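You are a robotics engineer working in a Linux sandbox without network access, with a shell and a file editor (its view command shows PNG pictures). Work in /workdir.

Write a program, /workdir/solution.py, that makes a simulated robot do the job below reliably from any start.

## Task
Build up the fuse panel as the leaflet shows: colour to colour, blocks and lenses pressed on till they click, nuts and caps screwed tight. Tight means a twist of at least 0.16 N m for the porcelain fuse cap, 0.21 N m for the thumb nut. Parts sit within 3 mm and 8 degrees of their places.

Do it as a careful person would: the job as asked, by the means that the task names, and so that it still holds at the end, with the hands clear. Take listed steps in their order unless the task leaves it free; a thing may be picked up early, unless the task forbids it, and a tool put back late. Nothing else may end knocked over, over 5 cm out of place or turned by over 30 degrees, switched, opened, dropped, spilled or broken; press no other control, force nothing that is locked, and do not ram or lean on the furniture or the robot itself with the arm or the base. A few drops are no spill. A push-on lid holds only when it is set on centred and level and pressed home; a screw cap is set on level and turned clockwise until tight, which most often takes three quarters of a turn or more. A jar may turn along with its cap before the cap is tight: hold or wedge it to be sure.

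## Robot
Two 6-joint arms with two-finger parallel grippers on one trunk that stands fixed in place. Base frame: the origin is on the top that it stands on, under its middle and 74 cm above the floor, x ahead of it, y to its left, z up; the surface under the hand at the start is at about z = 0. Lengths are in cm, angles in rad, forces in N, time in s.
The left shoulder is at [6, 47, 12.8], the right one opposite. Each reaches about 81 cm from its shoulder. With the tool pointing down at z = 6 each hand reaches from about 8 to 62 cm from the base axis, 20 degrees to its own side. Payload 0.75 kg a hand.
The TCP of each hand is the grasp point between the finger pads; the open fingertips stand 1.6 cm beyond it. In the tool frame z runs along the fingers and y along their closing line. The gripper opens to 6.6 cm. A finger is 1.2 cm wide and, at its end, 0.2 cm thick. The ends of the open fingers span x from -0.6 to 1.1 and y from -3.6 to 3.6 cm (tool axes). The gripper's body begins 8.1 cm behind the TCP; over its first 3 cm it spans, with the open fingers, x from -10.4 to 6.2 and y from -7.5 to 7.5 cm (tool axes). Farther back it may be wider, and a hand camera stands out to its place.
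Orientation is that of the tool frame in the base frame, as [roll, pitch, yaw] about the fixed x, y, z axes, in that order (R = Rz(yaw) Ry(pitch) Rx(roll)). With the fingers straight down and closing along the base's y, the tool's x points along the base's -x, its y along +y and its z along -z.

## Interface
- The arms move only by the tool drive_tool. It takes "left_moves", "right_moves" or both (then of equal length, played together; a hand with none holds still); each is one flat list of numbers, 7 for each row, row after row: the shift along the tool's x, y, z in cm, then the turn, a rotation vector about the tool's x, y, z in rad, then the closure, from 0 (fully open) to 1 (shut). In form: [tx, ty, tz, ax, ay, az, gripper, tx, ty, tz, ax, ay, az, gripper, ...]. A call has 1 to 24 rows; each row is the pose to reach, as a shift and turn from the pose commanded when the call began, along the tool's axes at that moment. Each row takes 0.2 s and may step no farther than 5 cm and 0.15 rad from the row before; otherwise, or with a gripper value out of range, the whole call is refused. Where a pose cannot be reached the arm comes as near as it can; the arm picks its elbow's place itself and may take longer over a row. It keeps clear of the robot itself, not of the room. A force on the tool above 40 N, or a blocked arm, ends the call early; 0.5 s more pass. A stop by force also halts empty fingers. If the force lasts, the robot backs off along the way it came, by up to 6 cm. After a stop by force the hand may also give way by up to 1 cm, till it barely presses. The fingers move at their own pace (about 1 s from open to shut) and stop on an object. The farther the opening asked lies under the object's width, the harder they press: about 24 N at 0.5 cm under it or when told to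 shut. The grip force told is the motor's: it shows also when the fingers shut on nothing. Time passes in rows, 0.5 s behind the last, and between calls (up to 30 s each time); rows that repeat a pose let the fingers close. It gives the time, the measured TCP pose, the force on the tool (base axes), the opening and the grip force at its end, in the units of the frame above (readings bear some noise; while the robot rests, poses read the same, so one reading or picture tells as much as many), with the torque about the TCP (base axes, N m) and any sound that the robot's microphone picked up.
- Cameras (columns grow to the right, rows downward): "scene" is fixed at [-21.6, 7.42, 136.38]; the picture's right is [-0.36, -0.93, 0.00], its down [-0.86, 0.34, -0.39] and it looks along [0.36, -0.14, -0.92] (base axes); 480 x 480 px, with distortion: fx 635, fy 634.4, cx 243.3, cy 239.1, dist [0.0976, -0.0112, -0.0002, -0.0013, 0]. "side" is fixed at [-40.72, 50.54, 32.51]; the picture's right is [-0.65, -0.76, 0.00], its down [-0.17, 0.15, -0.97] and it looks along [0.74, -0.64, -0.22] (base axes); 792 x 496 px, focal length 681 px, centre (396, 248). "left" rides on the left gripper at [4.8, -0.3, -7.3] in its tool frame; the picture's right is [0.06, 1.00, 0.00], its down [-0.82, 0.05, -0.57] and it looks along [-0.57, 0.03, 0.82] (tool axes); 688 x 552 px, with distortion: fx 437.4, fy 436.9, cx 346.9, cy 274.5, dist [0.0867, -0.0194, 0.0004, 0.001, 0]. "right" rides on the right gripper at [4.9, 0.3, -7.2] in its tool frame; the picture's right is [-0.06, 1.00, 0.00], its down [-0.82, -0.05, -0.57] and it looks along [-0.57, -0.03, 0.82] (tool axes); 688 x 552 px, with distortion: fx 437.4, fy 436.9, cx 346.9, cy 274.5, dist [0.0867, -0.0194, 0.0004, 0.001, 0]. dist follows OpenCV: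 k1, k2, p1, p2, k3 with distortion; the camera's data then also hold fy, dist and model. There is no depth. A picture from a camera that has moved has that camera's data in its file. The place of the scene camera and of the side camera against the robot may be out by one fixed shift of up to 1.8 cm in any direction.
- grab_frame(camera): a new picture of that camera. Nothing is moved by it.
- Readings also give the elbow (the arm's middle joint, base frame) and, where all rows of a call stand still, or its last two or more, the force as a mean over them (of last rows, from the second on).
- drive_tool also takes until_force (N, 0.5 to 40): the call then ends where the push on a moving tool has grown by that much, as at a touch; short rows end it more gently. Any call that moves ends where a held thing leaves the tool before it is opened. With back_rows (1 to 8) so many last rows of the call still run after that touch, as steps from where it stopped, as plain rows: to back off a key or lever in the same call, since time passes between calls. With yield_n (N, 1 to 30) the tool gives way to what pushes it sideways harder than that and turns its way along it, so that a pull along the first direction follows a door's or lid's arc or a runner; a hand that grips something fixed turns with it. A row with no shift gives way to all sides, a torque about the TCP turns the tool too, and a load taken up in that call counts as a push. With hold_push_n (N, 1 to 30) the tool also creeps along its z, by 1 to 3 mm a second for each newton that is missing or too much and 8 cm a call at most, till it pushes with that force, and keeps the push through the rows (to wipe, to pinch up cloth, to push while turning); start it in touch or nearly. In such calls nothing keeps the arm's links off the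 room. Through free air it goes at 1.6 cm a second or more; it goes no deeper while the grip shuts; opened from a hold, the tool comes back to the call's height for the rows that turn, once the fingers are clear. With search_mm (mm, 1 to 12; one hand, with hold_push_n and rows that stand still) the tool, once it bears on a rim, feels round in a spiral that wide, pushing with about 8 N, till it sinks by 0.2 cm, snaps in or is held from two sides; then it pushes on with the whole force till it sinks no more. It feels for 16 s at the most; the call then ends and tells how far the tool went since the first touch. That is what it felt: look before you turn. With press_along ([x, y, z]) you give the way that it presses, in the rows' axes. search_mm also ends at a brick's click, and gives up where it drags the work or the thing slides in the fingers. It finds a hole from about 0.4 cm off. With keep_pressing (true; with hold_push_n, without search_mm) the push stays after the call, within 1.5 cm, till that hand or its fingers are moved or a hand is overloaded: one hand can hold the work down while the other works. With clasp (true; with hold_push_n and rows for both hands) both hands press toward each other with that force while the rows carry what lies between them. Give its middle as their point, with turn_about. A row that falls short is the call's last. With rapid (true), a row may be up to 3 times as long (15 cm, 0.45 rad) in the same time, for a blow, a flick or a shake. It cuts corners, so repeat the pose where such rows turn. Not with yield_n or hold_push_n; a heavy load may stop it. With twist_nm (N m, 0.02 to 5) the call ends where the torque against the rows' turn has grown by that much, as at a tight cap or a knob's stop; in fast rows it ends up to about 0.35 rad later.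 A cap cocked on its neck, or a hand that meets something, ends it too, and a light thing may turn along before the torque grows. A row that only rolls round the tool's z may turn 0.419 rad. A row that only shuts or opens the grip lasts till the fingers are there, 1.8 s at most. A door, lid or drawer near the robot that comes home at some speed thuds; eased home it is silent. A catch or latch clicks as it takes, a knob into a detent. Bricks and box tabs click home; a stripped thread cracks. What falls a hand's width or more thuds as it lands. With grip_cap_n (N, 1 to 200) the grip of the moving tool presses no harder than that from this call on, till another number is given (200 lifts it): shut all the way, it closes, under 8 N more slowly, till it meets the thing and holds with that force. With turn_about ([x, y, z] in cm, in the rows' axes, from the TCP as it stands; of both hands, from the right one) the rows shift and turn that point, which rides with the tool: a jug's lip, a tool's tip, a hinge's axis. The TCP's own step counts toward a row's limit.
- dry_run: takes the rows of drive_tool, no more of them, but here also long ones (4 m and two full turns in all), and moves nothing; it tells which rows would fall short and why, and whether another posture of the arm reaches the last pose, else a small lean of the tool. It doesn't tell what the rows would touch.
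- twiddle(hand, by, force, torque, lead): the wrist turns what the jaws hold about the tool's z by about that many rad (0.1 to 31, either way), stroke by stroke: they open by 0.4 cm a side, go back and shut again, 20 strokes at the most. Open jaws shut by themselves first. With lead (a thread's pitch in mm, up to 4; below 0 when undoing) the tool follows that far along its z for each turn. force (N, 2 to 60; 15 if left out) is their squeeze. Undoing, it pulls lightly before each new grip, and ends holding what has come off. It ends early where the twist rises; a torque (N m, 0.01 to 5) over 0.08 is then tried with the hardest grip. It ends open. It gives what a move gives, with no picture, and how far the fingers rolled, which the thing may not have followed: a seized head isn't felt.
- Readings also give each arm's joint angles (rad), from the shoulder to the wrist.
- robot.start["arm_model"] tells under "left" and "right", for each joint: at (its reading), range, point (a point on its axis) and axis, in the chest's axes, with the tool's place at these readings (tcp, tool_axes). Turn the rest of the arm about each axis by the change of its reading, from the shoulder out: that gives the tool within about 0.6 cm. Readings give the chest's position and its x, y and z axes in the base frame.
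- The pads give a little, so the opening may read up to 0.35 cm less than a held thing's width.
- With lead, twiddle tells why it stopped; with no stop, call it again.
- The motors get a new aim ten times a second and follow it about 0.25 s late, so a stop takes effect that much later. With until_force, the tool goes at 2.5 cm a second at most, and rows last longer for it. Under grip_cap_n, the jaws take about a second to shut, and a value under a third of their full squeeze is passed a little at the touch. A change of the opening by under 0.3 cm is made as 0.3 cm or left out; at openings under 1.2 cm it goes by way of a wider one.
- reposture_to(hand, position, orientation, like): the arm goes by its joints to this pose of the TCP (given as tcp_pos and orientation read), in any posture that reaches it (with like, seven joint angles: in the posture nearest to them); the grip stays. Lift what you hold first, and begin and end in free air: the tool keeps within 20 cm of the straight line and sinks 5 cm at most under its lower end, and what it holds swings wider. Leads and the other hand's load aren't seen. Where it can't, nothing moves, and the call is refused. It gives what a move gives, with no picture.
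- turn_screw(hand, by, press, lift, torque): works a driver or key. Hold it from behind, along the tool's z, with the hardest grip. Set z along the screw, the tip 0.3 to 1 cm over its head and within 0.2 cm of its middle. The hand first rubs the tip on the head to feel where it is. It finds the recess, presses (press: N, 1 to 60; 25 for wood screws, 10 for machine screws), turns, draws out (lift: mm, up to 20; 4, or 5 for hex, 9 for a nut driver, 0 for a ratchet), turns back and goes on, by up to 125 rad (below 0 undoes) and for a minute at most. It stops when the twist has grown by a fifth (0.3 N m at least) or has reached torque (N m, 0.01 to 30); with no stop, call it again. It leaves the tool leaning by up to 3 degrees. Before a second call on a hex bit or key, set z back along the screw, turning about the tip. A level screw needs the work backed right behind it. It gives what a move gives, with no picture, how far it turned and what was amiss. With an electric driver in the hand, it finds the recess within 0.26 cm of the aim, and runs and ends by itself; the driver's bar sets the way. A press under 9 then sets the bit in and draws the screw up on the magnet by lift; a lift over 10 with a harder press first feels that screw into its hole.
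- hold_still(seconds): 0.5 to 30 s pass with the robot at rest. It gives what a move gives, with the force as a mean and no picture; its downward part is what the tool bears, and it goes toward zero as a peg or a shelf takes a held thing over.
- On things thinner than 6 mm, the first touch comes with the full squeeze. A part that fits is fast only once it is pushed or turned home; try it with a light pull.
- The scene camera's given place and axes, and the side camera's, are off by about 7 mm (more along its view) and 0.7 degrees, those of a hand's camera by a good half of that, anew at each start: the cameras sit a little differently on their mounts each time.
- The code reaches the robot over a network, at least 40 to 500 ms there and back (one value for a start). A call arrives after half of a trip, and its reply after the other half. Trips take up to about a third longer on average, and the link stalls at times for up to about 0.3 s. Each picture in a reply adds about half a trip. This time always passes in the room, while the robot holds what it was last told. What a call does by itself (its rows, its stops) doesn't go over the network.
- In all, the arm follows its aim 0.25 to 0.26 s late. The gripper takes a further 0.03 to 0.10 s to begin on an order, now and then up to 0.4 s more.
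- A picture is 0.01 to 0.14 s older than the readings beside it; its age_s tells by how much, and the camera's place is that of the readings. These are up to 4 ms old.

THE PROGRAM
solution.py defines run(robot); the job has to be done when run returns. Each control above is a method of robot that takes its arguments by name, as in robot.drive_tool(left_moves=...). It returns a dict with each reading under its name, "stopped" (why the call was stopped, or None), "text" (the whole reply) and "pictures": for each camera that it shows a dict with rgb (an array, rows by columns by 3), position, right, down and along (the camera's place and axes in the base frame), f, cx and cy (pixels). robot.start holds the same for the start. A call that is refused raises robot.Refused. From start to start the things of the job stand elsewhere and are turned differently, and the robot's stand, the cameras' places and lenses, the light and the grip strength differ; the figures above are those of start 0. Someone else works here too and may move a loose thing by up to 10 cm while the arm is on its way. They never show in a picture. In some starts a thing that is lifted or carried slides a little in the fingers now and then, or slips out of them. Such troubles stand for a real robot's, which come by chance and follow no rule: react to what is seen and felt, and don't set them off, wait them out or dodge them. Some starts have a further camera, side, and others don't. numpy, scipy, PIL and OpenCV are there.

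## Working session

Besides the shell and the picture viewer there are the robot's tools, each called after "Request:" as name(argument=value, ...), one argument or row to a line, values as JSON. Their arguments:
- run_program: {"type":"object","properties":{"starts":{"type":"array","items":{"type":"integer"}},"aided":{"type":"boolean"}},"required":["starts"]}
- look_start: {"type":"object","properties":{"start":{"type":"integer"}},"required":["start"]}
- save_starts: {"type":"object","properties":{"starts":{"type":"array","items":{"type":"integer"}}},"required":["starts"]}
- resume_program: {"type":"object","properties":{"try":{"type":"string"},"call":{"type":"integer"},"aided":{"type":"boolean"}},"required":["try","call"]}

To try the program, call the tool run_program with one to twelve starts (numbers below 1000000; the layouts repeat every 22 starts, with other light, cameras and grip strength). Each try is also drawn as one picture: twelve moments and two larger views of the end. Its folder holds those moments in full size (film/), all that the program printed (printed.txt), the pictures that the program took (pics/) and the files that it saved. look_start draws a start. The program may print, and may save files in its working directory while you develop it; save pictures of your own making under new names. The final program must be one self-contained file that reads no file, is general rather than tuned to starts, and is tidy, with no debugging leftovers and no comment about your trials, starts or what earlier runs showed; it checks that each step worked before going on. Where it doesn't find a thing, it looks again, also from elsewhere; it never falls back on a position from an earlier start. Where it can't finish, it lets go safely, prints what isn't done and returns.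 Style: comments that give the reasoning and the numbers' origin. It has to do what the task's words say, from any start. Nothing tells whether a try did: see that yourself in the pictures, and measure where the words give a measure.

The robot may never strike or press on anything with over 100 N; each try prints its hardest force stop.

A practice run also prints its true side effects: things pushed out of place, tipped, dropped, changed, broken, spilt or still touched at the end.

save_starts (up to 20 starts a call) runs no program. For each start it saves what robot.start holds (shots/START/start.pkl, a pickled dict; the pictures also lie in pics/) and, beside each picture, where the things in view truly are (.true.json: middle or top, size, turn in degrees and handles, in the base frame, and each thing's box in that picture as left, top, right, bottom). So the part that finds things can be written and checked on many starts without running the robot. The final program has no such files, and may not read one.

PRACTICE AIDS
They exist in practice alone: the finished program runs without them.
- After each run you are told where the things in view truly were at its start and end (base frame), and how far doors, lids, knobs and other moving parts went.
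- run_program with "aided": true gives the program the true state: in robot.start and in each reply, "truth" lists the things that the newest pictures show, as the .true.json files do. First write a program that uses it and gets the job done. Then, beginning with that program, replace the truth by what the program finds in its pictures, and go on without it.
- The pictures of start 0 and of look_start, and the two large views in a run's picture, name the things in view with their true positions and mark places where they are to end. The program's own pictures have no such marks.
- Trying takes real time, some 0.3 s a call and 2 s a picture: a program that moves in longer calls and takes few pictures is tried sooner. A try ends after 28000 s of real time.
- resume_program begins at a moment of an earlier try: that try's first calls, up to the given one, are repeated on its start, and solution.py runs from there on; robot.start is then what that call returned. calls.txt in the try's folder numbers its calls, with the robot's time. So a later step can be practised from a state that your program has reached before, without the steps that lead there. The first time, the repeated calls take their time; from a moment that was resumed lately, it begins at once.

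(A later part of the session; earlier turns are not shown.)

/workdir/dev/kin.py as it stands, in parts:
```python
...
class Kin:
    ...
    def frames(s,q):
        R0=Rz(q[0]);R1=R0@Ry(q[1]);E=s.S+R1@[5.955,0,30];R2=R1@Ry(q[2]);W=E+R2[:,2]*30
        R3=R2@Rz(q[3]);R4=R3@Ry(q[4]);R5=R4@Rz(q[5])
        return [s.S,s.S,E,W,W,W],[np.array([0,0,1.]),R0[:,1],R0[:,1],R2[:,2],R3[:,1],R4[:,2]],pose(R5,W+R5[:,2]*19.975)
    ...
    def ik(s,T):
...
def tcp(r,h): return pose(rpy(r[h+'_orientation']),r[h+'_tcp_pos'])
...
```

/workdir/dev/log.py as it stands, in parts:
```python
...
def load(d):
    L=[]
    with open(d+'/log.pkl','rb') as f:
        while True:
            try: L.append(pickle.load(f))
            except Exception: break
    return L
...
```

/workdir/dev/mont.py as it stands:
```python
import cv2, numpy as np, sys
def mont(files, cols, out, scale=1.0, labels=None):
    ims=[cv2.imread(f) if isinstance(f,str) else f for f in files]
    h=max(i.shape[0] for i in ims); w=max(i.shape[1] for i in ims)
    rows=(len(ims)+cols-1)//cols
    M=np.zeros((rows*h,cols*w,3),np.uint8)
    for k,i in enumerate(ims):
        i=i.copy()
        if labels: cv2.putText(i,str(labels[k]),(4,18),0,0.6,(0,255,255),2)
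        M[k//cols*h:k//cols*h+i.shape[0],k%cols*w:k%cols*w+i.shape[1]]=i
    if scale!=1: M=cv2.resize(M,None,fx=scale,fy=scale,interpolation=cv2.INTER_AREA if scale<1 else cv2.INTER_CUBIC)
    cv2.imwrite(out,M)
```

```bash
cd /workdir; cat dev/vis0.py; cat dev/geo.py; cat dev/exp1.py
```

```text
import numpy as np, cv2
from kin import *
def lathe(prof,x=0,y=0,n=40):
    a=np.arange(n)*2*np.pi/n
    return np.concatenate([np.c_[x+r*np.cos(a),y+r*np.sin(a),np.full(n,z)] for r,z in prof])
def box(x,y,sx,sy,z0,z1,r=0):
    c=np.array([[x+i*(sx/2-r),y+j*(sy/2-r),z] for i in(-1,1) for j in(-1,1) for z in(z0+r,z1-r)])
    if not r: return c
    d=np.array([[np.cos(a)*np.cos(e),np.sin(a)*np.cos(e),np.sin(e)] for a in np.radians([0,30,60,90]) for e in np.radians([0,30,60])]+[[0,0,1]])
    s=np.array([[i,j,k] for i in(-1,1) for j in(-1,1) for k in(-1,1)])
    return (c[:,None]+r*s[:,None]*d).reshape(-1,3)
COL=dict(table=(150,150,112),board=(92,58,48),white=(205,178,155),brass=(170,115,35),red=(165,45,38),green=(55,115,48),blue=(48,68,128),
 black=(34,26,24),bulb=(200,172,135),steel=(150,130,112),grey=(160,143,130),orange=(215,95,10),nut=(180,125,50),any=(0,0,0))
NAMES=list(COL);RGB=np.array([COL[k] for k in NAMES],np.float32);ANY=NAMES.index('any')
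def feat(c):
    s=c.sum(-1,keepdims=True)+30
    return np.concatenate([(c[...,:1]-c[...,1:2])/s*10,(c[...,2:]-c[...,1:2])/s*10,np.log(s)*1.2],-1)
FEAT=feat(RGB)
_maps={}
class View:
    def __init__(s,c,rgb):
        h,w=rgb.shape[:2];s.f=c['f'];s.c=np.array([c['cx'],c['cy']]);s.size=(w,h)
        if 'dist' in c:
            key=(w,h,c['f'],c['cx'])
            if key not in _maps:
                K=np.array([[c['f'],0,c['cx']],[0,c.get('fy',c['f']),c['cy']],[0,0,1]]);K2=K.copy();K2[1,1]=c['f']
                _maps[key]=cv2.initUndistortRectifyMap(K,np.array(c['dist'],float),None,K2,(w,h),cv2.CV_32FC1)
            rgb=cv2.remap(rgb,*_maps[key],cv2.INTER_CUBIC)
        s.rgb=rgb;s.img=cv2.GaussianBlur(rgb.astype(np.float32),(0,0),.7);s.T=campose(c)
        s.hidden=cv2.erode((rgb.max(2)>0).astype(np.uint8),np.ones((5,5),np.uint8),borderValue=0)==0
    def px(s,Pc): return Pc[...,:2]/np.maximum(Pc[...,2:],.5)*s.f+s.c
def outline(view,model,M,step=6):
    """model: list of (points, colour, order); M: part->camera"""
    w,h=view.size;lab=np.full((h,w),-1,np.int16);eye=inv(M)[:3,3]
    order=sorted(range(len(model)),key=lambda i:(model[i][2],-round(np.hypot(*(model[i][0][:,:2].mean(0)-eye[:2])),2),i))
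    out=[]
    for i in order:
        P=model[i][0];Pc=P@M[:3,:3].T+M[:3,3]
        if Pc[:,2].min()<1: continue
        uv=view.px(Pc)
        if (uv.max(0)<0).any() or (uv.min(0)>[w,h]).any(): continue
        k=cv2.convexHull(uv.astype(np.float32),returnPoints=False)[:,0];k=np.r_[k,k[0]]
        cv2.fillConvexPoly(lab,np.round(uv[k]*16).astype(np.int32),i,shift=4)
        d=np.diff(uv[k],axis=0);l=np.hypot(*d.T)+1e-9;cum=np.r_[0,np.cumsum(l)]
        t=np.arange(step/2,cum[-1],step);e=np.searchsorted(cum,t)-1;a=(t-cum[e])/l[e]
        z0,z1=Pc[k[e],2],Pc[k[e+1],2];a=a*z0/(a*z0+(1-a)*z1)
        out.append((k[e],k[e+1],a,P[k[e]]*(1-a[:,None])+P[k[e+1]]*a[:,None],np.c_[d[e,1],-d[e,0]]/l[e,None],np.full(len(e),i)))
    if not out: return None
    k0,k1,a,P,n,sid=map(np.concatenate,zip(*out))
    uv=view.px(P@M[:3,:3].T+M[:3,3])
    ok=(uv>4).all(1)&(uv<[w-5,h-5]).all(1)
    k0,k1,a,P,n,sid,uv=(v[ok] for v in(k0,k1,a,P,n,sid,uv))
    def at(im,s): q=np.round(uv+s*n).astype(int);return im[q[:,1],q[:,0]]
    rank=np.r_[np.argsort(order),-1];col=np.array([NAMES.index(m[1]) for m in model]+[0])
    o=at(lab,2.5)
    ok=(at(lab,-2)==sid)&(rank[o]<rank[sid])&~at(view.hidden,0)&(col[o]!=col[sid])&(col[sid]!=ANY)
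    foot=np.array([m[3] if len(m)>3 else -99 for m in model]);ok&=P[:,2]>foot[sid]
    return dict(P=P[ok],n=n[ok],uv=uv[ok],cin=col[sid][ok],cout=col[o][ok],sid=sid[ok],k0=k0[ok],k1=k1[ok],a=a[ok])
def scores(view,S,R):
    s=np.arange(-R-3,R+4,dtype=np.float32);n=S['n'];t=n[:,::-1]*[1,-1]
    prof=0
    for o in(-1.2,1.2):
        g=(S['uv'][:,None]+s[None,:,None]*n[:,None]+o*t[:,None]).astype(np.float32)
        prof=prof+cv2.remap(view.img,g[...,0],g[...,1],cv2.INTER_LINEAR,borderMode=cv2.BORDER_REPLICATE)/2
    F=feat(prof);fi,fo=FEAT[S['cin']][:,None],FEAT[S['cout']][:,None];unk=(S['cout']==ANY)[:,None]
    a=(F[:,:-6]+F[:,1:-5])/2;b=(F[:,6:]+F[:,5:-1])/2
    mag=np.linalg.norm(prof[:,2:]-prof[:,:-2],axis=2)
    m0,m1,m2=mag[:,1:-3],mag[:,2:-2],mag[:,3:-1]
    peak=(m1>=m0)&(m1>m2);sub=np.clip((m0-m2)/(2*np.minimum(m0-2*m1+m2,-1e-3)),-.5,.5)
    da=((a-fi)**2).sum(2);db=np.where(unk,.5,((b-fo)**2).sum(2))
    d=np.where(unk[...,None],b-a,fo-fi);gain=((b-a)*d).sum(2)/((d*d).sum(2)+1e-6)
    sc=np.clip(gain*2,0,1)/(1+da/1.5)/(1+db/1.5)*m1/(m1+8)
    return sc*peak,s[3:-3]+sub
def jac(view,Pc,n):
    z=Pc[:,2:];g=np.c_[n,-(n*Pc[:,:2]).sum(1,keepdims=True)/z]*view.f/z
    return np.c_[g,np.cross(Pc,g)]
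def step(x): return pose(rv(x[3:]),x[:3])
def fit(view,model,M,radii=(24,10,4)):
    for R in radii:
        S=outline(view,model,M)
        if S is None or len(S['P'])<20: return M,None
        sc,off=scores(view,S,R)
        k=np.argsort(-sc,1)[:,:3];sc=np.take_along_axis(sc,k,1);off=np.take_along_axis(off,k,1)
        tgt=(S['uv']*S['n']).sum(1)[:,None]+off
        for sig in np.geomspace(R/2,max(R/10,.6),8):
            Pc=S['P']@M[:3,:3].T+M[:3,3];r=tgt-(view.px(Pc)*S['n']).sum(1)[:,None]
            w=sc*np.exp(-r*r/(2*sig*sig));w/=w.sum(1,keepdims=True)+.08
            W=w.sum(1);J=jac(view,Pc,S['n']);H=J.T@(J*W[:,None])
            x=np.linalg.solve(H+np.diag([1,1,1,400,400,400])*sig*sig,J.T@(w*r).sum(1))
            M=step(x)@M
    S['W']=W;S['tgt']=(w*tgt).sum(1)/(w.sum(1)+1e-12);S['H']=H;S['r']=(w*r).sum(1)/(W+1e-12)
    return M,S
def coarse(view,model,M,R=60):
    best=None
    for a in np.radians([-6,-3,0,3,6]):
        M1=step(np.r_[0,0,0,0,0,a])@M;S=outline(view,model,M1,10)
        if S is None or len(S['P'])<20: continue
        sc,_=scores(view,S,int(R*1.42)+2);sc=cv2.GaussianBlur(cv2.dilate(sc.astype(np.float32),np.ones((1,7),np.uint8)),(7,1),0)
        g=np.mgrid[-R:R+1:3,-R:R+1:3].reshape(2,-1).T
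        k=np.round(g@S['n'].T).astype(int)+sc.shape[1]//2
        v=sc[np.arange(len(sc)),k].mean(1);i=v.argmax()
        if best is None or v[i]>best[0]: best=(v[i],step(np.r_[0,0,0,-g[i,1]/view.f,g[i,0]/view.f,0])@M1)
    return best[1] if best else M
def draw(view,S,im=None,sc=1):
    if im is None: im=cv2.resize(view.rgb[:,:,::-1],None,fx=sc,fy=sc,interpolation=cv2.INTER_CUBIC)
    if S is None: return im
    for p,w in zip(S['uv'],S.get('W',np.ones(len(S['uv'])))):
        cv2.circle(im,tuple(np.round(((p+.5)*sc-.5)*16).astype(int)),16,(0,255,0) if w>.4 else (255,0,255),-1,cv2.LINE_AA,4)
    return im
from vis0 import *
G0=dict(bf=.8,BX=26,BY=13.6,bz=1.2,sy=3.1,sx=6.2,sw=5.2,sd=5.2,sz=2.6,sr=.2,nr=1.7,nz=3.6,fr=1.25,fz=2.6,lx=7.0,ly=-4.2,lr=.68,lz=4.1,br=.52,b1=4.9,b2=5.3,btr=.33,
 tx=11.2,ty=-4.2,tr=.8,tz=3.9,ur=.4,uz=5.9,px=11.2,py=6.0,pr=.38,pz=3.9,cx=10.9,cy=2.3,cw=1.5,cl=4.6,kw=2.1,kl=5.2,kz=1.8,kt=.25,
 ct=.3,hx=6.2,hy=3.1,hr=2.3,ro=2.8,ri=2.4,ry=-1.0,rl=17.5,rw=.8,rz=1.7,h2=.8,h3=.5,hlx=7.,hly=-4.2,htx=11.2,hty=-4.2)
def panel(g):
    m=[(box(0,0,g['BX'],g['BY'],0,g['bz'],.08),'board',0,g['bf'])]
    for i,c in zip((-1,0,1),('green','red','blue')):
        x,y=i*g['sx'],g['sy']
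        m+=[(box(x,y,g['sw'],g['sd'],g['bz'],g['sz'],g['sr']),'white',2,2.3),(lathe([(g['nr'],g['sz']),(g['nr'],g['nz']-.1),(g['nr']-.1,g['nz'])],x,y),'brass',3),(lathe([(g['fr']+.1,g['nz'])],x,y),'any',3)]
        x,y=i*g['lx'],g['ly']
        m+=[(lathe([(g['lr'],g['bz']),(g['lr'],g['lz'])],x,y),'black',4),(lathe([(g['br'],g['lz']),(g['br'],g['b1']),(g['btr'],g['b2'])],x,y),'bulb',4)]
    for i,c in((-1,'blue'),(1,'green')):
        m+=[(box(i*g['cx'],g['cy'],g['cw'],g['cl'],g['bz'],g['bz']),c,1)]
        for j in(-1,1):
            m+=[(box(i*g['cx'],g['cy']+j*(g['kl']/2-.55),g['kw'],1.1,g['bz'],g['kz']),'any',2),(box(i*g['cx'],g['cy']+j*(g['kl']-g['kt'])/2,g['kw'],g['kt'],g['kz'],g['kz']),'steel',2.5)]
        x,y=i*g['tx'],g['ty']
        m+=[(lathe([(g['tr'],g['bz']),(g['tr'],g['tz'])],x,y),'any',4),(lathe([(g['tr'],g['tz'])],x,y),'steel',4),(lathe([(g['ur'],g['tz']),(g['ur'],g['uz']-.2),(g['ur']-.15,g['uz'])],x,y),'steel',4)]
        x,y=i*g['px'],g['py']
        m+=[(lathe([(g['pr'],g['bz']),(g['pr'],g['pz'])],x,y),'any',4),(lathe([(g['pr'],g['pz'])],x,y),'steel',4)]
    return m
def cover(g):
    z=g['ct'];m=[(box(0,0,26,13.6,z,z),'grey',0)]
    for i,c in zip((-1,0,1),('green','red','blue')):
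        x,y=i*g['hx'],g['hy']
        m+=[(lathe([(g['ro'],z)],x,y,64),c,1),(lathe([(g['ri'],z)],x,y,64),'any',1),(lathe([(g['h2'],z)],i*g['hlx'],g['hly']),'table',1)]
    for i in(-1,1): m+=[(lathe([(g['h3'],z)],i*g['htx'],g['hty']),'table',1)]
    m+=[(box(0,g['ry'],g['rl'],g['rw'],z,g['rz']),'any',2)]
    return m
def run(robot):
    robot=Logged(robot)
    s=robot.start;K={h:Kin(h) for h in('left','right')}
    cmd={h:tcp(s,h) for h in K}
    def go(h,T,g=0,**kw):
        q0=K[h].ik(cmd[h]);q1=K[h].ik(T)
        if q1 is None or (q1<LO+.05).any() or (q1>HI-.05).any() or abs(q1[3])>1.5 or q1[2]<.4: return None
        P=[K[h].fk(q0+(q1-q0)*t) for t in np.linspace(0,1,9)]
        n=int(max(max(np.linalg.norm(a[:3,3]-b[:3,3])/4.5,np.linalg.norm(vr(a[:3,:3].T@b[:3,:3]))/.135) for a,b in zip(P,P[1:]))*8)+1
        P=[K[h].fk(q0+(q1-q0)*t) for t in np.linspace(0,1,n+1)[1:]]
        while P:
            c,P=P[:18],P[18:]
            rows=[]
            for X in c:
                D=inv(cmd[h])@X;rows+=[*D[:3,3],*vr(D[:3,:3]),g]
            r=robot.drive_tool(**{h+'_moves':[float(x) for x in rows]},**kw)
            cmd[h]=c[-1]
        robot.note(h=h,cmd=T)
        return r
    go('left',pose(DOWN,[30,35,25]))
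    rng=np.random.default_rng(1)
    pn=[t for t in s['truth'] if t['name']=='fuse panel'][0]
    c=np.array(pn['centre'])
    go('right',pose(DOWN,[c[0],c[1],25]))
    robot.grab_frame(camera='scene')
    k=0
    while k<45:
        yaw=rng.uniform(-2.5,2.5) if k%3 else rng.uniform(-.5,.5)
        tilt=rng.normal(size=2)*(.25 if k%2 else 0)
        R=rv([*tilt,0])@Rz(yaw)@DOWN
        z=rng.uniform(12,22)
        aim=c+[*rng.uniform(-6,6,2),0]
        view=R@[-.35,0,.93]
        cam=aim-view*(z+7-aim[2])/-view[2]
        p=cam-R@[4.8,0,-7.3]
        if p[0]>44 or p[2]<11 or np.hypot(p[0],p[1])<19 or np.hypot(p[0]-6,p[1]+47)<22: continue
        if go('right',pose(R,p)) is None: continue
        robot.grab_frame(camera='right');k+=1
    T=pose(DOWN,[c[0]-3,c[1],12])
    go('right',T)
    robot.grab_frame(camera='right')
    for ax in range(3):
        for sgn in (1,-1):
            for i in range(6):
                T=T.copy();T[ax,3]+=sgn*.2
                go('right',T)
                if i%2: robot.grab_frame(camera='right')
    for g in (.2,.4,.6,.7,.8,.9,1,.5,0):
        robot.drive_tool(right_moves=[0,0,0,0,0,0,g]);robot.grab_frame(camera='right')
    for g in (.2,.6,1,0):
        robot.drive_tool(left_moves=[0,0,0,0,0,0,g]);robot.grab_frame(camera='left')
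```

View /workdir/start0/pics/000_scene.png

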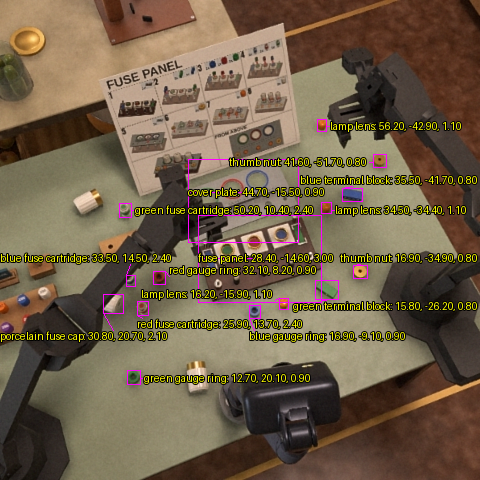

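```bash
cd /workdir; cat runs/004_start0/printed.txt | head -50; ls runs/004_start0 runs/004_start0/pics | head -40; python3 - <<'E'
import sys; sys.path.insert(0,'dev')
from log import *
L=load('runs/004_start0')
for t in L[0]['r']['truth']: print(t)
E
cat dev/a4.py; cat dev/a7.py
```

```text
runs/004_start0:
calls.txt
film
film.png
log.pkl
pics
printed.txt
solution.py

runs/004_start0/pics:
000_left.json
000_left.png
000_right.json
000_right.png
000_scene.json
000_scene.png
000_side.json
000_side.png
004_scene.json
004_scene.png
006_right.json
006_right.png
008_right.json
008_right.png
013_right.json
013_right.png
015_right.json
015_right.png
019_right.json
019_right.png
022_right.json
022_right.png
024_right.json
024_right.png
026_right.json
026_right.png
029_right.json
029_right.png
032_right.json
032_right.png
{'name': 'fuse panel', 'centre': [28.4, -14.6, 3.0], 'size': [26.0, 13.6, 6.0], 'yaw': -94.0, 'tilt': 0, 'foot_top_z': [0.0, 6.0]}
{'name': 'cover plate', 'centre': [44.7, -15.5, 0.9], 'size': [26.0, 13.6, 1.7], 'yaw': -89.0, 'tilt': 0, 'foot_top_z': [0.0, 1.7]}
{'name': 'green gauge ring', 'centre': [12.7, 20.1, 0.9], 'size': [2.5, 2.5, 1.8], 'yaw': 85.0, 'tilt': 0, 'foot_top_z': [0.0, 1.8]}
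{'name': 'green fuse cartridge', 'centre': [50.2, 10.4, 2.4], 'size': [2.1, 2.1, 4.8], 'yaw': 116.0, 'tilt': 0, 'foot_top_z': [0.0, 4.8]}
{'name': 'red gauge ring', 'centre': [32.1, 8.2, 0.9], 'size': [2.5, 2.5, 1.8], 'yaw': 140.0, 'tilt': 0, 'foot_top_z': [0.0, 1.8]}
{'name': 'red fuse cartridge', 'centre': [25.9, 13.7, 2.4], 'size': [2.1, 2.1, 4.8], 'yaw': 26.0, 'tilt': 0, 'foot_top_z': [0.0, 4.8]}
{'name': 'blue gauge ring', 'centre': [16.9, -9.1, 0.9], 'size': [2.5, 2.5, 1.8], 'yaw': -59.0, 'tilt': 0, 'foot_top_z': [0.0, 1.8]}
{'name': 'blue fuse cartridge', 'centre': [33.5, 14.5, 2.4], 'size': [2.1, 2.1, 4.8], 'yaw': -45.0, 'tilt': 0, 'foot_top_z': [0.0, 4.8]}
{'name': 'blue terminal block', 'centre': [35.5, -41.7, 0.8], 'size': [1.5, 4.6, 2.1], 'yaw': -34.0, 'tilt': 90, 'foot_top_z': [0.0, 1.5]}
{'name': 'green terminal block', 'centre': [15.8, -26.2, 0.8], 'size': [1.5, 4.6, 2.1], 'yaw': -56.0, 'tilt': 90, 'foot_top_z': [0.0, 1.5]}
{'name': 'thumb nut', 'centre': [41.6, -51.7, 0.8], 'size': [3.0, 3.0, 1.5], 'yaw': 23.0, 'tilt': 0, 'foot_top_z': [0.0, 1.5]}
{'name': 'thumb nut', 'centre': [16.9, -34.9, 0.8], 'size': [3.0, 3.0, 1.5], 'yaw': -18.0, 'tilt': 0, 'foot_top_z': [0.0, 1.5]}
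{'name': 'lamp lens', 'centre': [16.2, -15.9, 1.1], 'size': [2.1, 2.1, 2.1], 'yaw': -72.0, 'tilt': 0, 'foot_top_z': [0.0, 2.1]}
{'name': 'lamp lens', 'centre': [34.5, -34.4, 1.1], 'size': [2.1, 2.1, 2.1], 'yaw': 15.0, 'tilt': 0, 'foot_top_z': [0.0, 2.1]}
{'name': 'lamp lens', 'centre': [56.2, -42.9, 1.1], 'size': [2.1, 2.1, 2.1], 'yaw': -95.0, 'tilt': 0, 'foot_top_z': [0.0, 2.1]}
{'name': 'porcelain fuse cap', 'centre': [30.8, 20.7, 2.1], 'size': [4.2, 4.2, 5.8], 'yaw': -132.0, 'tilt': 90, 'foot_top_z': [0.0, 4.2]}
from vis0 import *; import pickle
from scipy.optimize import least_squares
np.set_printoptions(precision=2,suppress=True,linewidth=190)
O=pickle.load(open('obs.pkl','rb'));K=Kin('right')
def grav(q):
    P,A,T=K.frames(q);ms=[((P[1]+P[2])/2,.8,1),((P[2]+P[3])/2,.75,2),(P[3]+T[:3,2]*9,.7,5)]
    return np.array([sum(np.cross(c-P[j],[0,0,-9.81*m])@A[j]/100 for c,m,l in ms if l>=j) for j in range(6)])
for st,D in O.items():
    ob=[o for o in D['obs'] if o['q'] and o['q']>.7 and o['n']>150]
    rel=[inv(o['M'])@o['MC'] for o in ob if o['qc'] and o['qc']>.8 and o['nc']>200]
    print('== start',st,len(ob),'cover z',np.median([r[2,3] for r in rel]),np.std([r[2,3] for r in rel]))
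    for o in ob:
        o['Tr']=tcp(o['r'],'right');o['q']=K.ik(o['Tr']);o['X']=inv(o['Tr'])@o['T'];o['g']=grav(o['q']);o['lag']=K.ik(o['cmd'])-o['q']
    X=np.array([o['X'][:3,3] for o in ob]);print('cam in tool',X.mean(0),X.std(0))
    lag=np.array([o['lag'] for o in ob]);lm=np.median(lag[:45],0)
    def model(x,o,mode):
        q=o['q']+x[:6]+(x[18:24]*o['g'] if 'g' in mode else 0)+(x[24:30]*np.tanh((o['lag']-lm)/.004) if 'b' in mode else 0)
        Tt=K.fk(q)
        if 't' in mode: Tt=step(np.r_[0,0,0,0,0,0])@Tt;Tt[:3,3]+=x[30:33]
        return Tt@ob[0]['X']@step(x[6:12])
    def res(x,mode,raw=False):
        TP=D['TP']@step(x[12:18]*[1,1,1,'t' in mode,'t' in mode,1]);R=[]
        for o in ob:
            Tc=model(x,o,mode);Tm=TP@inv(o['M']);Xi=inv(o['X']);a,b=Tc@Xi,Tm@Xi
            R.append(np.r_[10*(b-a)[:3,3],np.degrees(vr(b[:3,:3]@a[:3,:3].T))])
        R=np.array(R)
        if raw: return R
        return np.r_[(R/[.5,.5,.5,.15,.15,.15]).ravel(),x[:6]/.1,x[6:9]/.5,x[9:12]/.05,x[12:15]/[.05,.05,.3],x[15:18]/.01,x[18:30]/.05,x[30:]/2]
    R=res(np.zeros(33),'',True);print('raw mean',R.mean(0),'sd',R.std(0))
    for mode in('','g','gb','gbt'):
        x=least_squares(res,np.zeros(33),args=(mode,),loss='soft_l1').x;R=res(x,mode,True)
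        print(mode,'sd',R.std(0),'\n  off deg',np.degrees(x[:6]),'cam',x[6:9],np.degrees(x[9:12]),'pan',x[12:15],np.degrees(x[15:18]),'\n  g',x[18:24]*1000,'b',x[24:30]*1000,x[30:])
    if st==0: print(np.c_[[o['q'] for o in ob],R][:30])
from vis0 import *; from log import *; from mont import *
import pickle
from scipy.optimize import least_squares
np.set_printoptions(precision=3,suppress=True,linewidth=190)
D=pickle.load(open('fing.pkl','rb'))
# edges: A2->Dd (outer front), A->B (tip), B->C (inner back)
def edges(x,w,s):
    A=[x[0],x[1],1.6];B=[x[2],x[1],x[3]];C=[x[4],x[5],-4];A2=[x[6],x[7],1.6];Dd=[x[8],x[9],-2]
    E=[]
    for a,b,t,sg in((A2,Dd,np.linspace(.03,.8,25),1),(A,B,np.linspace(.2,.8,6),-1),(B,C,np.linspace(.04,.95,25),-1)):
        a,b=np.array(a),np.array(b);P=a+t[:,None]*(b-a);Q=P+.01*(b-a)
        E.append(((P+[0,w/2,0])*[1,s,1],(Q+[0,w/2,0])*[1,s,1],np.full(len(t),sg*s)))
    return [np.concatenate(e) for e in zip(*E)]
x=np.r_[.6,0,-.6,1.6,-1.3,.2,.6,.2,1.6,1.5,np.zeros(24)]
def proj(x,st,v,s):
    M=inv(D[st][0]@step(x[10+6*st:16+6*st]));P,Q,sg=edges(x,v.w,s)
    a=v.px(P@M[:3,:3].T+M[:3,3]);b=v.px(Q@M[:3,:3].T+M[:3,3]);d=b-a;d/=np.linalg.norm(d,axis=1)[:,None]
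    return a,np.c_[d[:,1],-d[:,0]]*sg[:,None]
for R in(30,20,10,5,3,3):
    obs=[]
    for st in D:
        for v in D[st][1]:
            if v.w<1.5: continue
            g=np.log(v.img.sum(2)+20)
            for s in(-1,1):
                a,n=proj(x,st,v,s);t=np.arange(-R-1,R+2.)
                G=(a[:,None]+t[None,:,None]*n[:,None]).astype(np.float32);p=cv2.remap(v.img,G[...,0],G[...,1],cv2.INTER_LINEAR).sum(2)
                d=p[:,2:]-p[:,:-2];k=np.clip((d/(p[:,:-2]+30)).argmax(1),1,2*R-1);i=np.arange(len(k))
                k=np.clip(k+(d[i,np.minimum(k+1,2*R)]>d[i,k]),1,2*R-1)
                off=k-R+np.clip((d[i,k-1]-d[i,k+1])/(2*np.minimum(d[i,k-1]-2*d[i,k]+d[i,k+1],-1e-3)),-.5,.5)
                ok=(d[i,k]>30)&(a>25).all(1)&(a<[660,525]).all(1)
                obs.append((st,v,s,ok,a+off[:,None]*n))
    def res(x):
        o=[]
        for st,v,s,ok,t in obs:
            a,n=proj(x,st,v,s);o.append(((t-a)*n).sum(1)[ok])
        pr=[]
        for st in D:
            y=x[10+6*st:16+6*st];Rm=D[st][0][:3,:3];pr+=[(Rm@y[:3])/[.005,.03,1],(Rm@y[3:])/[.0003,.0003,.01]]
        return np.concatenate(o+pr+[[(x[6]-x[0])/.01]])
    x=least_squares(res,x,loss='cauchy',f_scale=R/8).x;r=res(x);print(R,len(r),np.median(abs(r)),x[:10])
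for st in D:
    y=x[10+6*st:16+6*st];Rm=D[st][0][:3,:3];print(Rm@y[:3],np.degrees(Rm@y[3:]),(D[st][0]@step(y))[:3,3])
ims=[]
bar=lambda w,s:(np.array([[x_,y_,z_] for x_,z_ in((3.0,-4.3),(3.3,-5.2),(0,-5)) for y_ in(.9,6)])+[0,w/2,0])*[1,s,1]
for st,i in((0,8),(0,2),(0,4),(3,8),(3,2),(3,4)):
    v=D[st][1][i];im=(255*(v.rgb[:,:,::-1]/255.)**.45).astype(np.uint8).copy()
    M=inv(D[st][0]@step(x[10+6*st:16+6*st]))
    for s in(-1,1):
        for p in proj(x,st,v,s)[0]: cv2.circle(im,tuple(np.round(p).astype(int)),1,(0,0,255),-1)
        for p in v.px(bar(v.w,s)@M[:3,:3].T+M[:3,3]): cv2.circle(im,tuple(np.round(p).astype(int)),3,(0,255,0),-1)
    ims.append(im)
mont(ims,3,'../v/m1.png',scale=.96)
# the bar's upper outline is parallel to y: intersect its sight planes from two mounts
A=[];b=[]
for st in D:
    v=D[st][1][6];X=D[st][0]@step(x[10+6*st:16+6*st]);g=v.rgb.astype(int).sum(2);u=170
    col=g[:,u];k=max(j for j in range(100,500) if col[j]>170 and j<450);d=X[:3,:3]@np.r_[(np.array([u,k])-v.c)/v.f,1]
    print(st,k,X[:3,3],d[0]/d[2]);A.append([1,-d[0]/d[2]]);b.append(X[0,3]-d[0]/d[2]*X[2,3])
print(np.linalg.lstsq(np.array(A),np.array(b),rcond=None)[0])
```

```bash
cd /workdir; python3 - <<'E'
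import sys; sys.path.insert(0,'dev')
from mont import *
mont(['runs/004_start0/pics/006_right.png','runs/004_start0/pics/015_right.png','shots/2/pics/000_left.png','shots/5/pics/000_right.png'],2,'v/m1.png',scale=1.0)
E
ls shots/2/pics
```

```text
000_left.json
000_left.png
000_left.true.json
000_right.json
000_right.png
000_right.true.json
000_scene.json
000_scene.png
000_scene.true.json
000_side.json
000_side.png
000_side.true.json
```

View /workdir/v/m1.png

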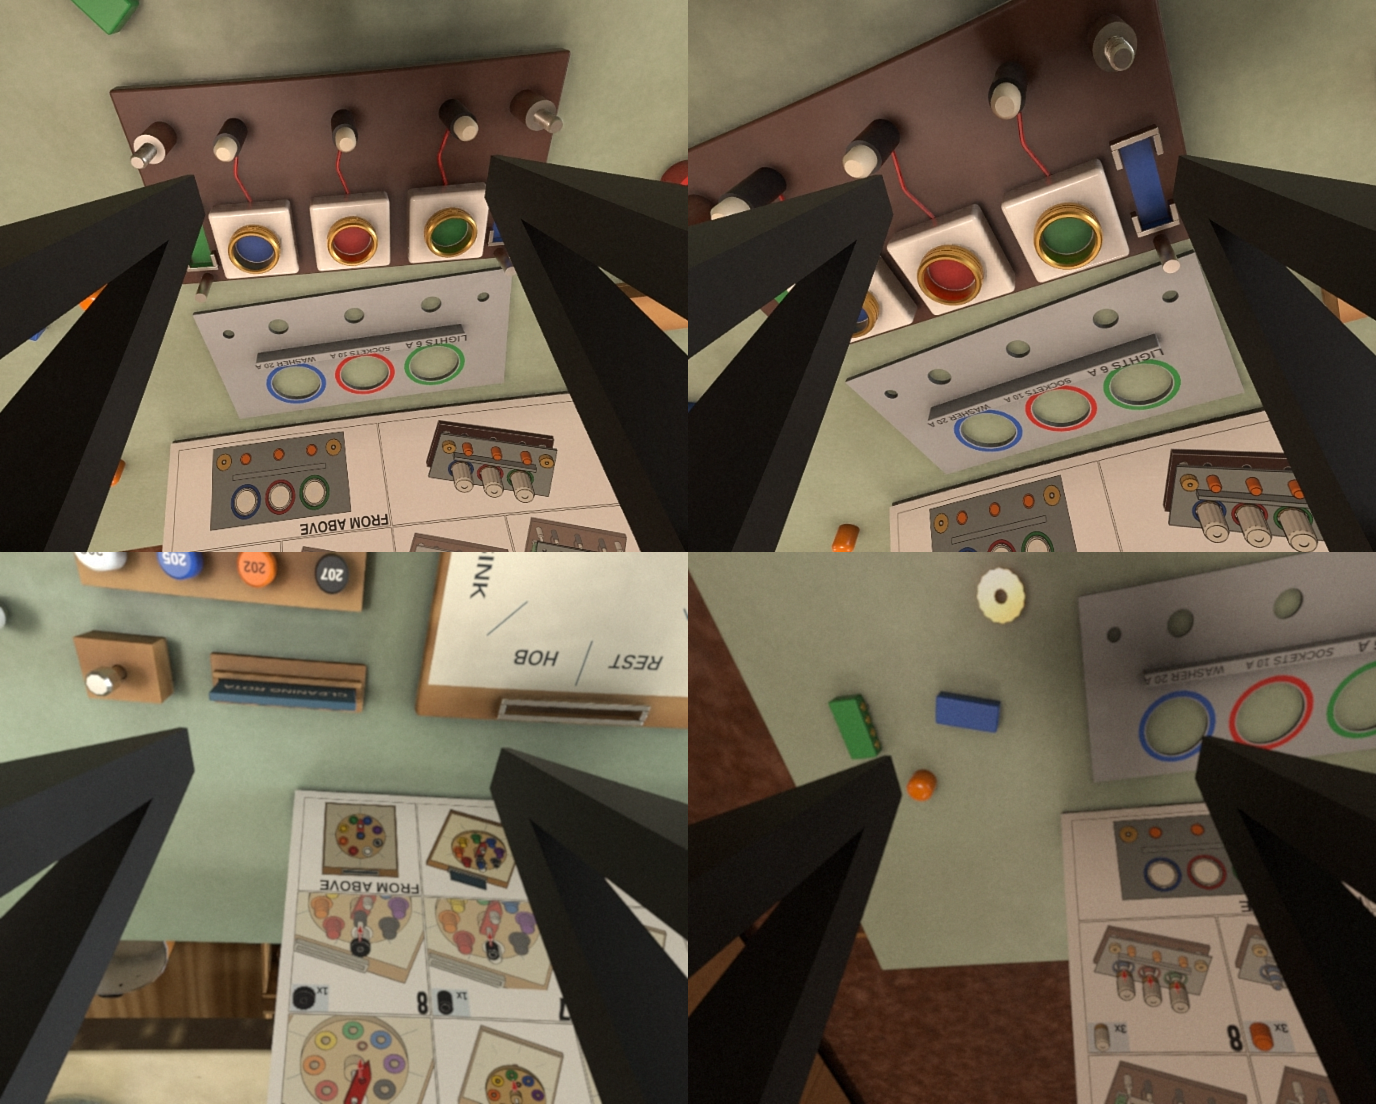

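```bash
cd /workdir/dev; cat > b1.py <<'E'
from kin import *; from log import *
np.set_printoptions(precision=3,suppress=True,linewidth=190)
K=Kin('right')
def grav(q):
    P,A,T=K.frames(q);ms=[((P[1]+P[2])/2,.8,1),((P[2]+P[3])/2,.75,2),(P[3]+T[:3,2]*9,.7,5)]
    return np.array([sum(np.cross(c-P[j],[0,0,-9.81*m])@A[j]/100 for c,m,l in ms if l>=j) for j in range(6)])
for st in range(4):
    L=load(f'../runs/004_start{st}');rows=[]
    s=L[0]['r'];T0=tcp(s,'right')
    for i,e in enumerate(L):
        if e['name']=='note' and e['kw']['h']=='right':
            r=L[i-1]['r'];q=K.ik(tcp(r,'right'));qc=K.ik(e['kw']['cmd']);P,A,T=K.frames(q)
            F=np.array(r['right_force']);M=np.array(r['right_torque'])
            tau=np.array([(np.cross((T[:3,3]-P[j])/100,F)+M)@A[j] for j in range(6)])
            rows.append(np.r_[qc-q,tau,grav(q),q])
    R=np.array(rows);print('start',st,s['right_force'],s['right_torque'])
    for j in range(6):
        X=np.c_[R[:,6+j],R[:,12+j],np.ones(len(R))];c,*_=np.linalg.lstsq(X,R[:,j],rcond=None)
        print(j,'lag = ',c*1000,'K',-1/c[0],'resid mrad',np.std(R[:,j]-X@c)*1000,'lag sd',R[:,j].std()*1000,'tau pct',np.percentile(R[:,6+j],[10,50,90]))
print(L[3]['r']['text'])
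E
python3 b1.py
```

```text
start 0 [0.5, -0.3, -0.9] [0.0, 0.01, 0.0]
0 lag =  [-11.614   0.     -2.031] K 86.09998159446363 resid mrad 5.247825019160304 lag sd 6.12811697188407 tau pct [-0.299  0.058  0.393]
1 lag =  [  4.228   1.707 -16.352] K -236.51745777714964 resid mrad 8.49376856778007 lag sd 9.000759229739678 tau pct [-0.431  0.16   0.721]
2 lag =  [-5.226 -2.319  6.198] K 191.36707610355927 resid mrad 4.423357703952916 lag sd 9.088336166205233 tau pct [-1.669  0.093  2.025]
3 lag =  [  0.526 -12.197  11.389] K -1899.3940104419376 resid mrad 2.840493730127939 lag sd 2.898496127908518 tau pct [-0.205  0.042  0.21 ]
4 lag =  [ 1.537 -2.072 -1.269] K -650.6726299183995 resid mrad 3.298525905748502 lag sd 3.597723157218349 tau pct [-1.065 -0.046  1.202]
5 lag =  [-102.251    0.      -4.557] K 9.779841987654727 resid mrad 3.9660323670500763 lag sd 7.730727789735695 tau pct [-0.077  0.029  0.08 ]
start 1 [0.4, 0.3, 0.3] [-0.01, 0.0, 0.03]
0 lag =  [-14.391   0.     -2.631] K 69.48801752091002 resid mrad 4.492366010246543 lag sd 5.7839183409969 tau pct [-0.311  0.026  0.317]
1 lag =  [ -1.577   2.327 -11.985] K 634.1031166636665 resid mrad 6.616075752667989 lag sd 6.872106994255649 tau pct [-0.407  0.043  0.601]
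2 lag =  [ -5.783   5.566 -22.051] K 172.93455148122703 resid mrad 3.91356934680738 lag sd 8.788214665609688 tau pct [-1.508  0.291  1.858]
3 lag =  [  0.446 -21.745  14.851] K -2241.5898815082705 resid mrad 2.4942702877019234 lag sd 2.6428056168431144 tau pct [-0.248 -0.021  0.224]
4 lag =  [  1.688 -15.064  -0.991] K -592.423420730052 resid mrad 3.946123930222946 lag sd 4.327750007957436 tau pct [-0.836  0.038  0.9  ]
5 lag =  [-111.915    0.      -5.437] K 8.935327559964215 resid mrad 4.640715918651659 lag sd 9.005326797926404 tau pct [-0.08   0.005  0.09 ]
start 2 [0.5, -0.6, -0.3] [-0.01, -0.01, 0.0]
0 lag =  [-12.069   0.     -3.606] K 82.85351865433111 resid mrad 3.5060696309431614 lag sd 4.274323151210605 tau pct [-0.237  0.013  0.229]
1 lag =  [ 0.724  1.785 -9.315] K -1381.017480401658 resid mrad 6.854293069026937 lag sd 7.060515738676606 tau pct [-0.381  0.032  0.623]
2 lag =  [-5.521 -9.588 29.418] K 181.12505428554155 resid mrad 4.0000603320064165 lag sd 8.64742585204992 tau pct [-1.64  -0.013  1.872]
3 lag =  [ 1.373 -3.645  8.104] K -728.5588139053882 resid mrad 3.08771719825115 lag sd 3.1024853140527076 tau pct [-0.168  0.025  0.232]
4 lag =  [ 0.713  2.249 -0.454] K -1402.6404610480117 resid mrad 3.2602100318520963 lag sd 3.2952476270750157 tau pct [-0.905 -0.066  0.936]
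5 lag =  [-105.079    0.      -4.004] K 9.516638522603202 resid mrad 4.494083192355827 lag sd 6.783801503900765 tau pct [-0.05   0.006  0.069]
start 3 [-0.2, 0.0, -0.3] [0.01, -0.02, -0.01]
0 lag =  [-7.562  0.    -1.465] K 132.2341490546444 resid mrad 4.18113135753778 lag sd 4.441637945083486 tau pct [-0.247 -0.028  0.268]
1 lag =  [  3.589   1.842 -14.456] K -278.6224561936183 resid mrad 7.8878696663919525 lag sd 8.264366977096435 tau pct [-0.277  0.255  0.674]
2 lag =  [ -5.35  -11.674  34.822] K 186.91789758982145 resid mrad 3.7325013010332775 lag sd 8.595068268513076 tau pct [-1.578  0.461  1.967]
3 lag =  [-3.453 -5.488 12.508] K 289.6114480025774 resid mrad 2.8901336005979483 lag sd 2.9355470951168168 tau pct [-0.198 -0.032  0.124]
4 lag =  [ 1.451 -1.551  0.469] K -689.2752500323477 resid mrad 3.458906368133718 lag sd 3.673485116421093 tau pct [-0.965 -0.047  1.079]
5 lag =  [-107.282    0.      -4.407] K 9.32123816737428 resid mrad 3.96141675881185 lag sd 6.77903174842374 tau pct [-0.071 -0.013  0.061]
clock: 4.2
left_tcp_pos: [29.86, 35.03, 24.86]
left_orientation: [-3.129, 0.0, 3.14]
left_force: [2.4, -2.1, 1.4]
left_torque: [0.04, 0.0, 0.09]
left_width: 6.6
left_finger_force: 0.0
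left_joint angles: [0.456, -0.305, 0.0, 1.822, 0.01, 1.621, 0.454]
left_elbow: [3.01, 48.49, 43.2]
right_tcp_pos: [16.02, -12.37, 25.27]
right_orientation: [3.14, 0.009, -3.136]
right_force: [0.1, 0.8, 3.0]
right_torque: [-0.08, 0.04, 0.07]
right_width: 6.6
right_finger_force: 0.1
right_joint angles: [1.293, 0.003, 0.0, 1.484, -0.007, 1.649, 1.286]
right_elbow: [7.71, -41.2, 42.79]
right joints allow a turn about the tool's z of: [1.745, -4.363]
chest position: [-0.01, -0.01, 12.8]
chest axes: [[1.0, 0.0, 0.0], [0.0, 1.0, 0.0], [0.0, 0.0, 1.0]]
```

```bash
cd /workdir/dev; cat > b2.py <<'E'
import json,glob,numpy as np
for s in range(22):
    T={}
    for f in glob.glob(f'../shots/{s}/pics/*.true.json'):
        d=json.load(open(f));d=d if isinstance(d,list) else d.get('things',d)
        for t in d: T[(t['name'],tuple(t['centre']))]=t
    T=list(T.values());P=[t for t in T if t['name']=='fuse panel'][0];C=[t for t in T if t['name']=='cover plate'][0]
    S=[t for t in T if t['size'][0]<10]
    def dbox(t,B):
        a=np.radians(B['yaw']);d=np.array(t['centre'][:2])-B['centre'][:2];u=abs(d@[np.cos(a),np.sin(a)])-13;v=abs(d@[-np.sin(a),np.cos(a)])-6.8
        return np.hypot(max(u,0),max(v,0))
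    m=min((np.hypot(*(np.array(a['centre'][:2])-b['centre'][:2])),a['name'],b['name']) for i,a in enumerate(S) for b in S[:i])
    mp=min((dbox(t,B),t['name']) for t in S for B in(P,C))
    print(s,len(T),'P',P['centre'][:2],P['yaw'],'C',C['centre'][:2],C['yaw'],'min %.1f %s/%s'%m,'| to big %.1f %s'%mp)
print(set(t['name'] for t in T))
E
python3 b2.py
```

```text
0 16 P [28.4, -14.6] -94.0 C [44.7, -15.5] -89.0 min 6.5 blue fuse cartridge/red gauge ring | to big 5.0 green terminal block
1 16 P [14.9, -18.2] 168.0 C [42.7, -14.5] -97.0 min 6.6 lamp lens/thumb nut | to big 5.0 lamp lens
2 16 P [23.0, -22.9] -88.0 C [45.1, -13.9] -89.0 min 5.5 lamp lens/green terminal block | to big 4.1 green gauge ring
3 16 P [16.0, -12.3] -91.0 C [36.4, -9.9] 88.0 min 5.6 lamp lens/green terminal block | to big 5.4 porcelain fuse cap
4 16 P [15.3, -22.6] 177.0 C [44.5, -20.0] -90.0 min 5.3 thumb nut/blue terminal block | to big 4.4 green terminal block
5 16 P [27.5, -15.0] -90.0 C [44.3, -19.9] -88.0 min 6.1 thumb nut/thumb nut | to big 3.7 lamp lens
6 16 P [23.4, -10.8] -91.0 C [39.5, -10.0] -90.0 min 5.0 lamp lens/thumb nut | to big 4.1 green fuse cartridge
7 16 P [23.5, -10.6] -88.0 C [39.5, -10.0] -90.0 min 5.1 lamp lens/green terminal block | to big 5.4 thumb nut
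8 16 P [27.4, -15.9] -90.0 C [45.1, -17.7] -94.0 min 5.8 blue gauge ring/red fuse cartridge | to big 4.5 blue terminal block
9 16 P [19.7, -24.3] 171.0 C [44.5, -25.2] -90.0 min 6.2 blue gauge ring/red gauge ring | to big 4.2 green fuse cartridge
10 16 P [27.7, -16.6] -88.0 C [44.5, -15.8] -89.0 min 7.5 porcelain fuse cap/green fuse cartridge | to big 5.1 green terminal block
11 16 P [27.3, -14.7] -89.0 C [43.6, -13.0] -92.0 min 4.8 lamp lens/thumb nut | to big 6.1 thumb nut
12 16 P [22.2, -27.2] 6.0 C [44.5, -15.0] -90.0 min 5.4 lamp lens/thumb nut | to big 4.4 porcelain fuse cap
13 16 P [28.0, -14.9] -86.0 C [44.5, -15.0] -90.0 min 4.2 red fuse cartridge/green fuse cartridge | to big 3.3 blue fuse cartridge
14 16 P [27.5, -15.0] -90.0 C [44.0, -18.2] -91.0 min 6.8 lamp lens/thumb nut | to big 4.1 lamp lens
15 16 P [27.7, -18.6] -90.0 C [44.5, -15.0] -90.0 min 5.2 red fuse cartridge/green gauge ring | to big 5.2 thumb nut
16 16 P [15.5, -19.0] -1.0 C [39.5, -10.0] -90.0 min 5.6 thumb nut/thumb nut | to big 6.7 thumb nut
17 16 P [28.5, -13.7] -91.0 C [45.0, -15.0] -91.0 min 5.2 lamp lens/lamp lens | to big 6.3 porcelain fuse cap
18 16 P [19.6, -28.1] 175.0 C [44.8, -15.8] -91.0 min 5.7 lamp lens/green terminal block | to big 4.1 green fuse cartridge
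19 16 P [28.7, -14.4] -90.0 C [44.5, -15.0] -90.0 min 4.5 red fuse cartridge/green fuse cartridge | to big 3.2 green fuse cartridge
20 16 P [27.5, -10.0] -90.0 C [44.2, -9.8] -89.0 min 5.9 thumb nut/green terminal block | to big 3.9 red gauge ring
21 16 P [28.2, -13.2] -89.0 C [44.8, -22.9] 86.0 min 5.1 lamp lens/thumb nut | to big 3.7 green terminal block
{'green gauge ring', 'green fuse cartridge', 'thumb nut', 'cover plate', 'red gauge ring', 'red fuse cartridge', 'lamp lens', 'green terminal block', 'blue fuse cartridge', 'blue gauge ring', 'blue terminal block', 'fuse panel', 'porcelain fuse cap'}
```

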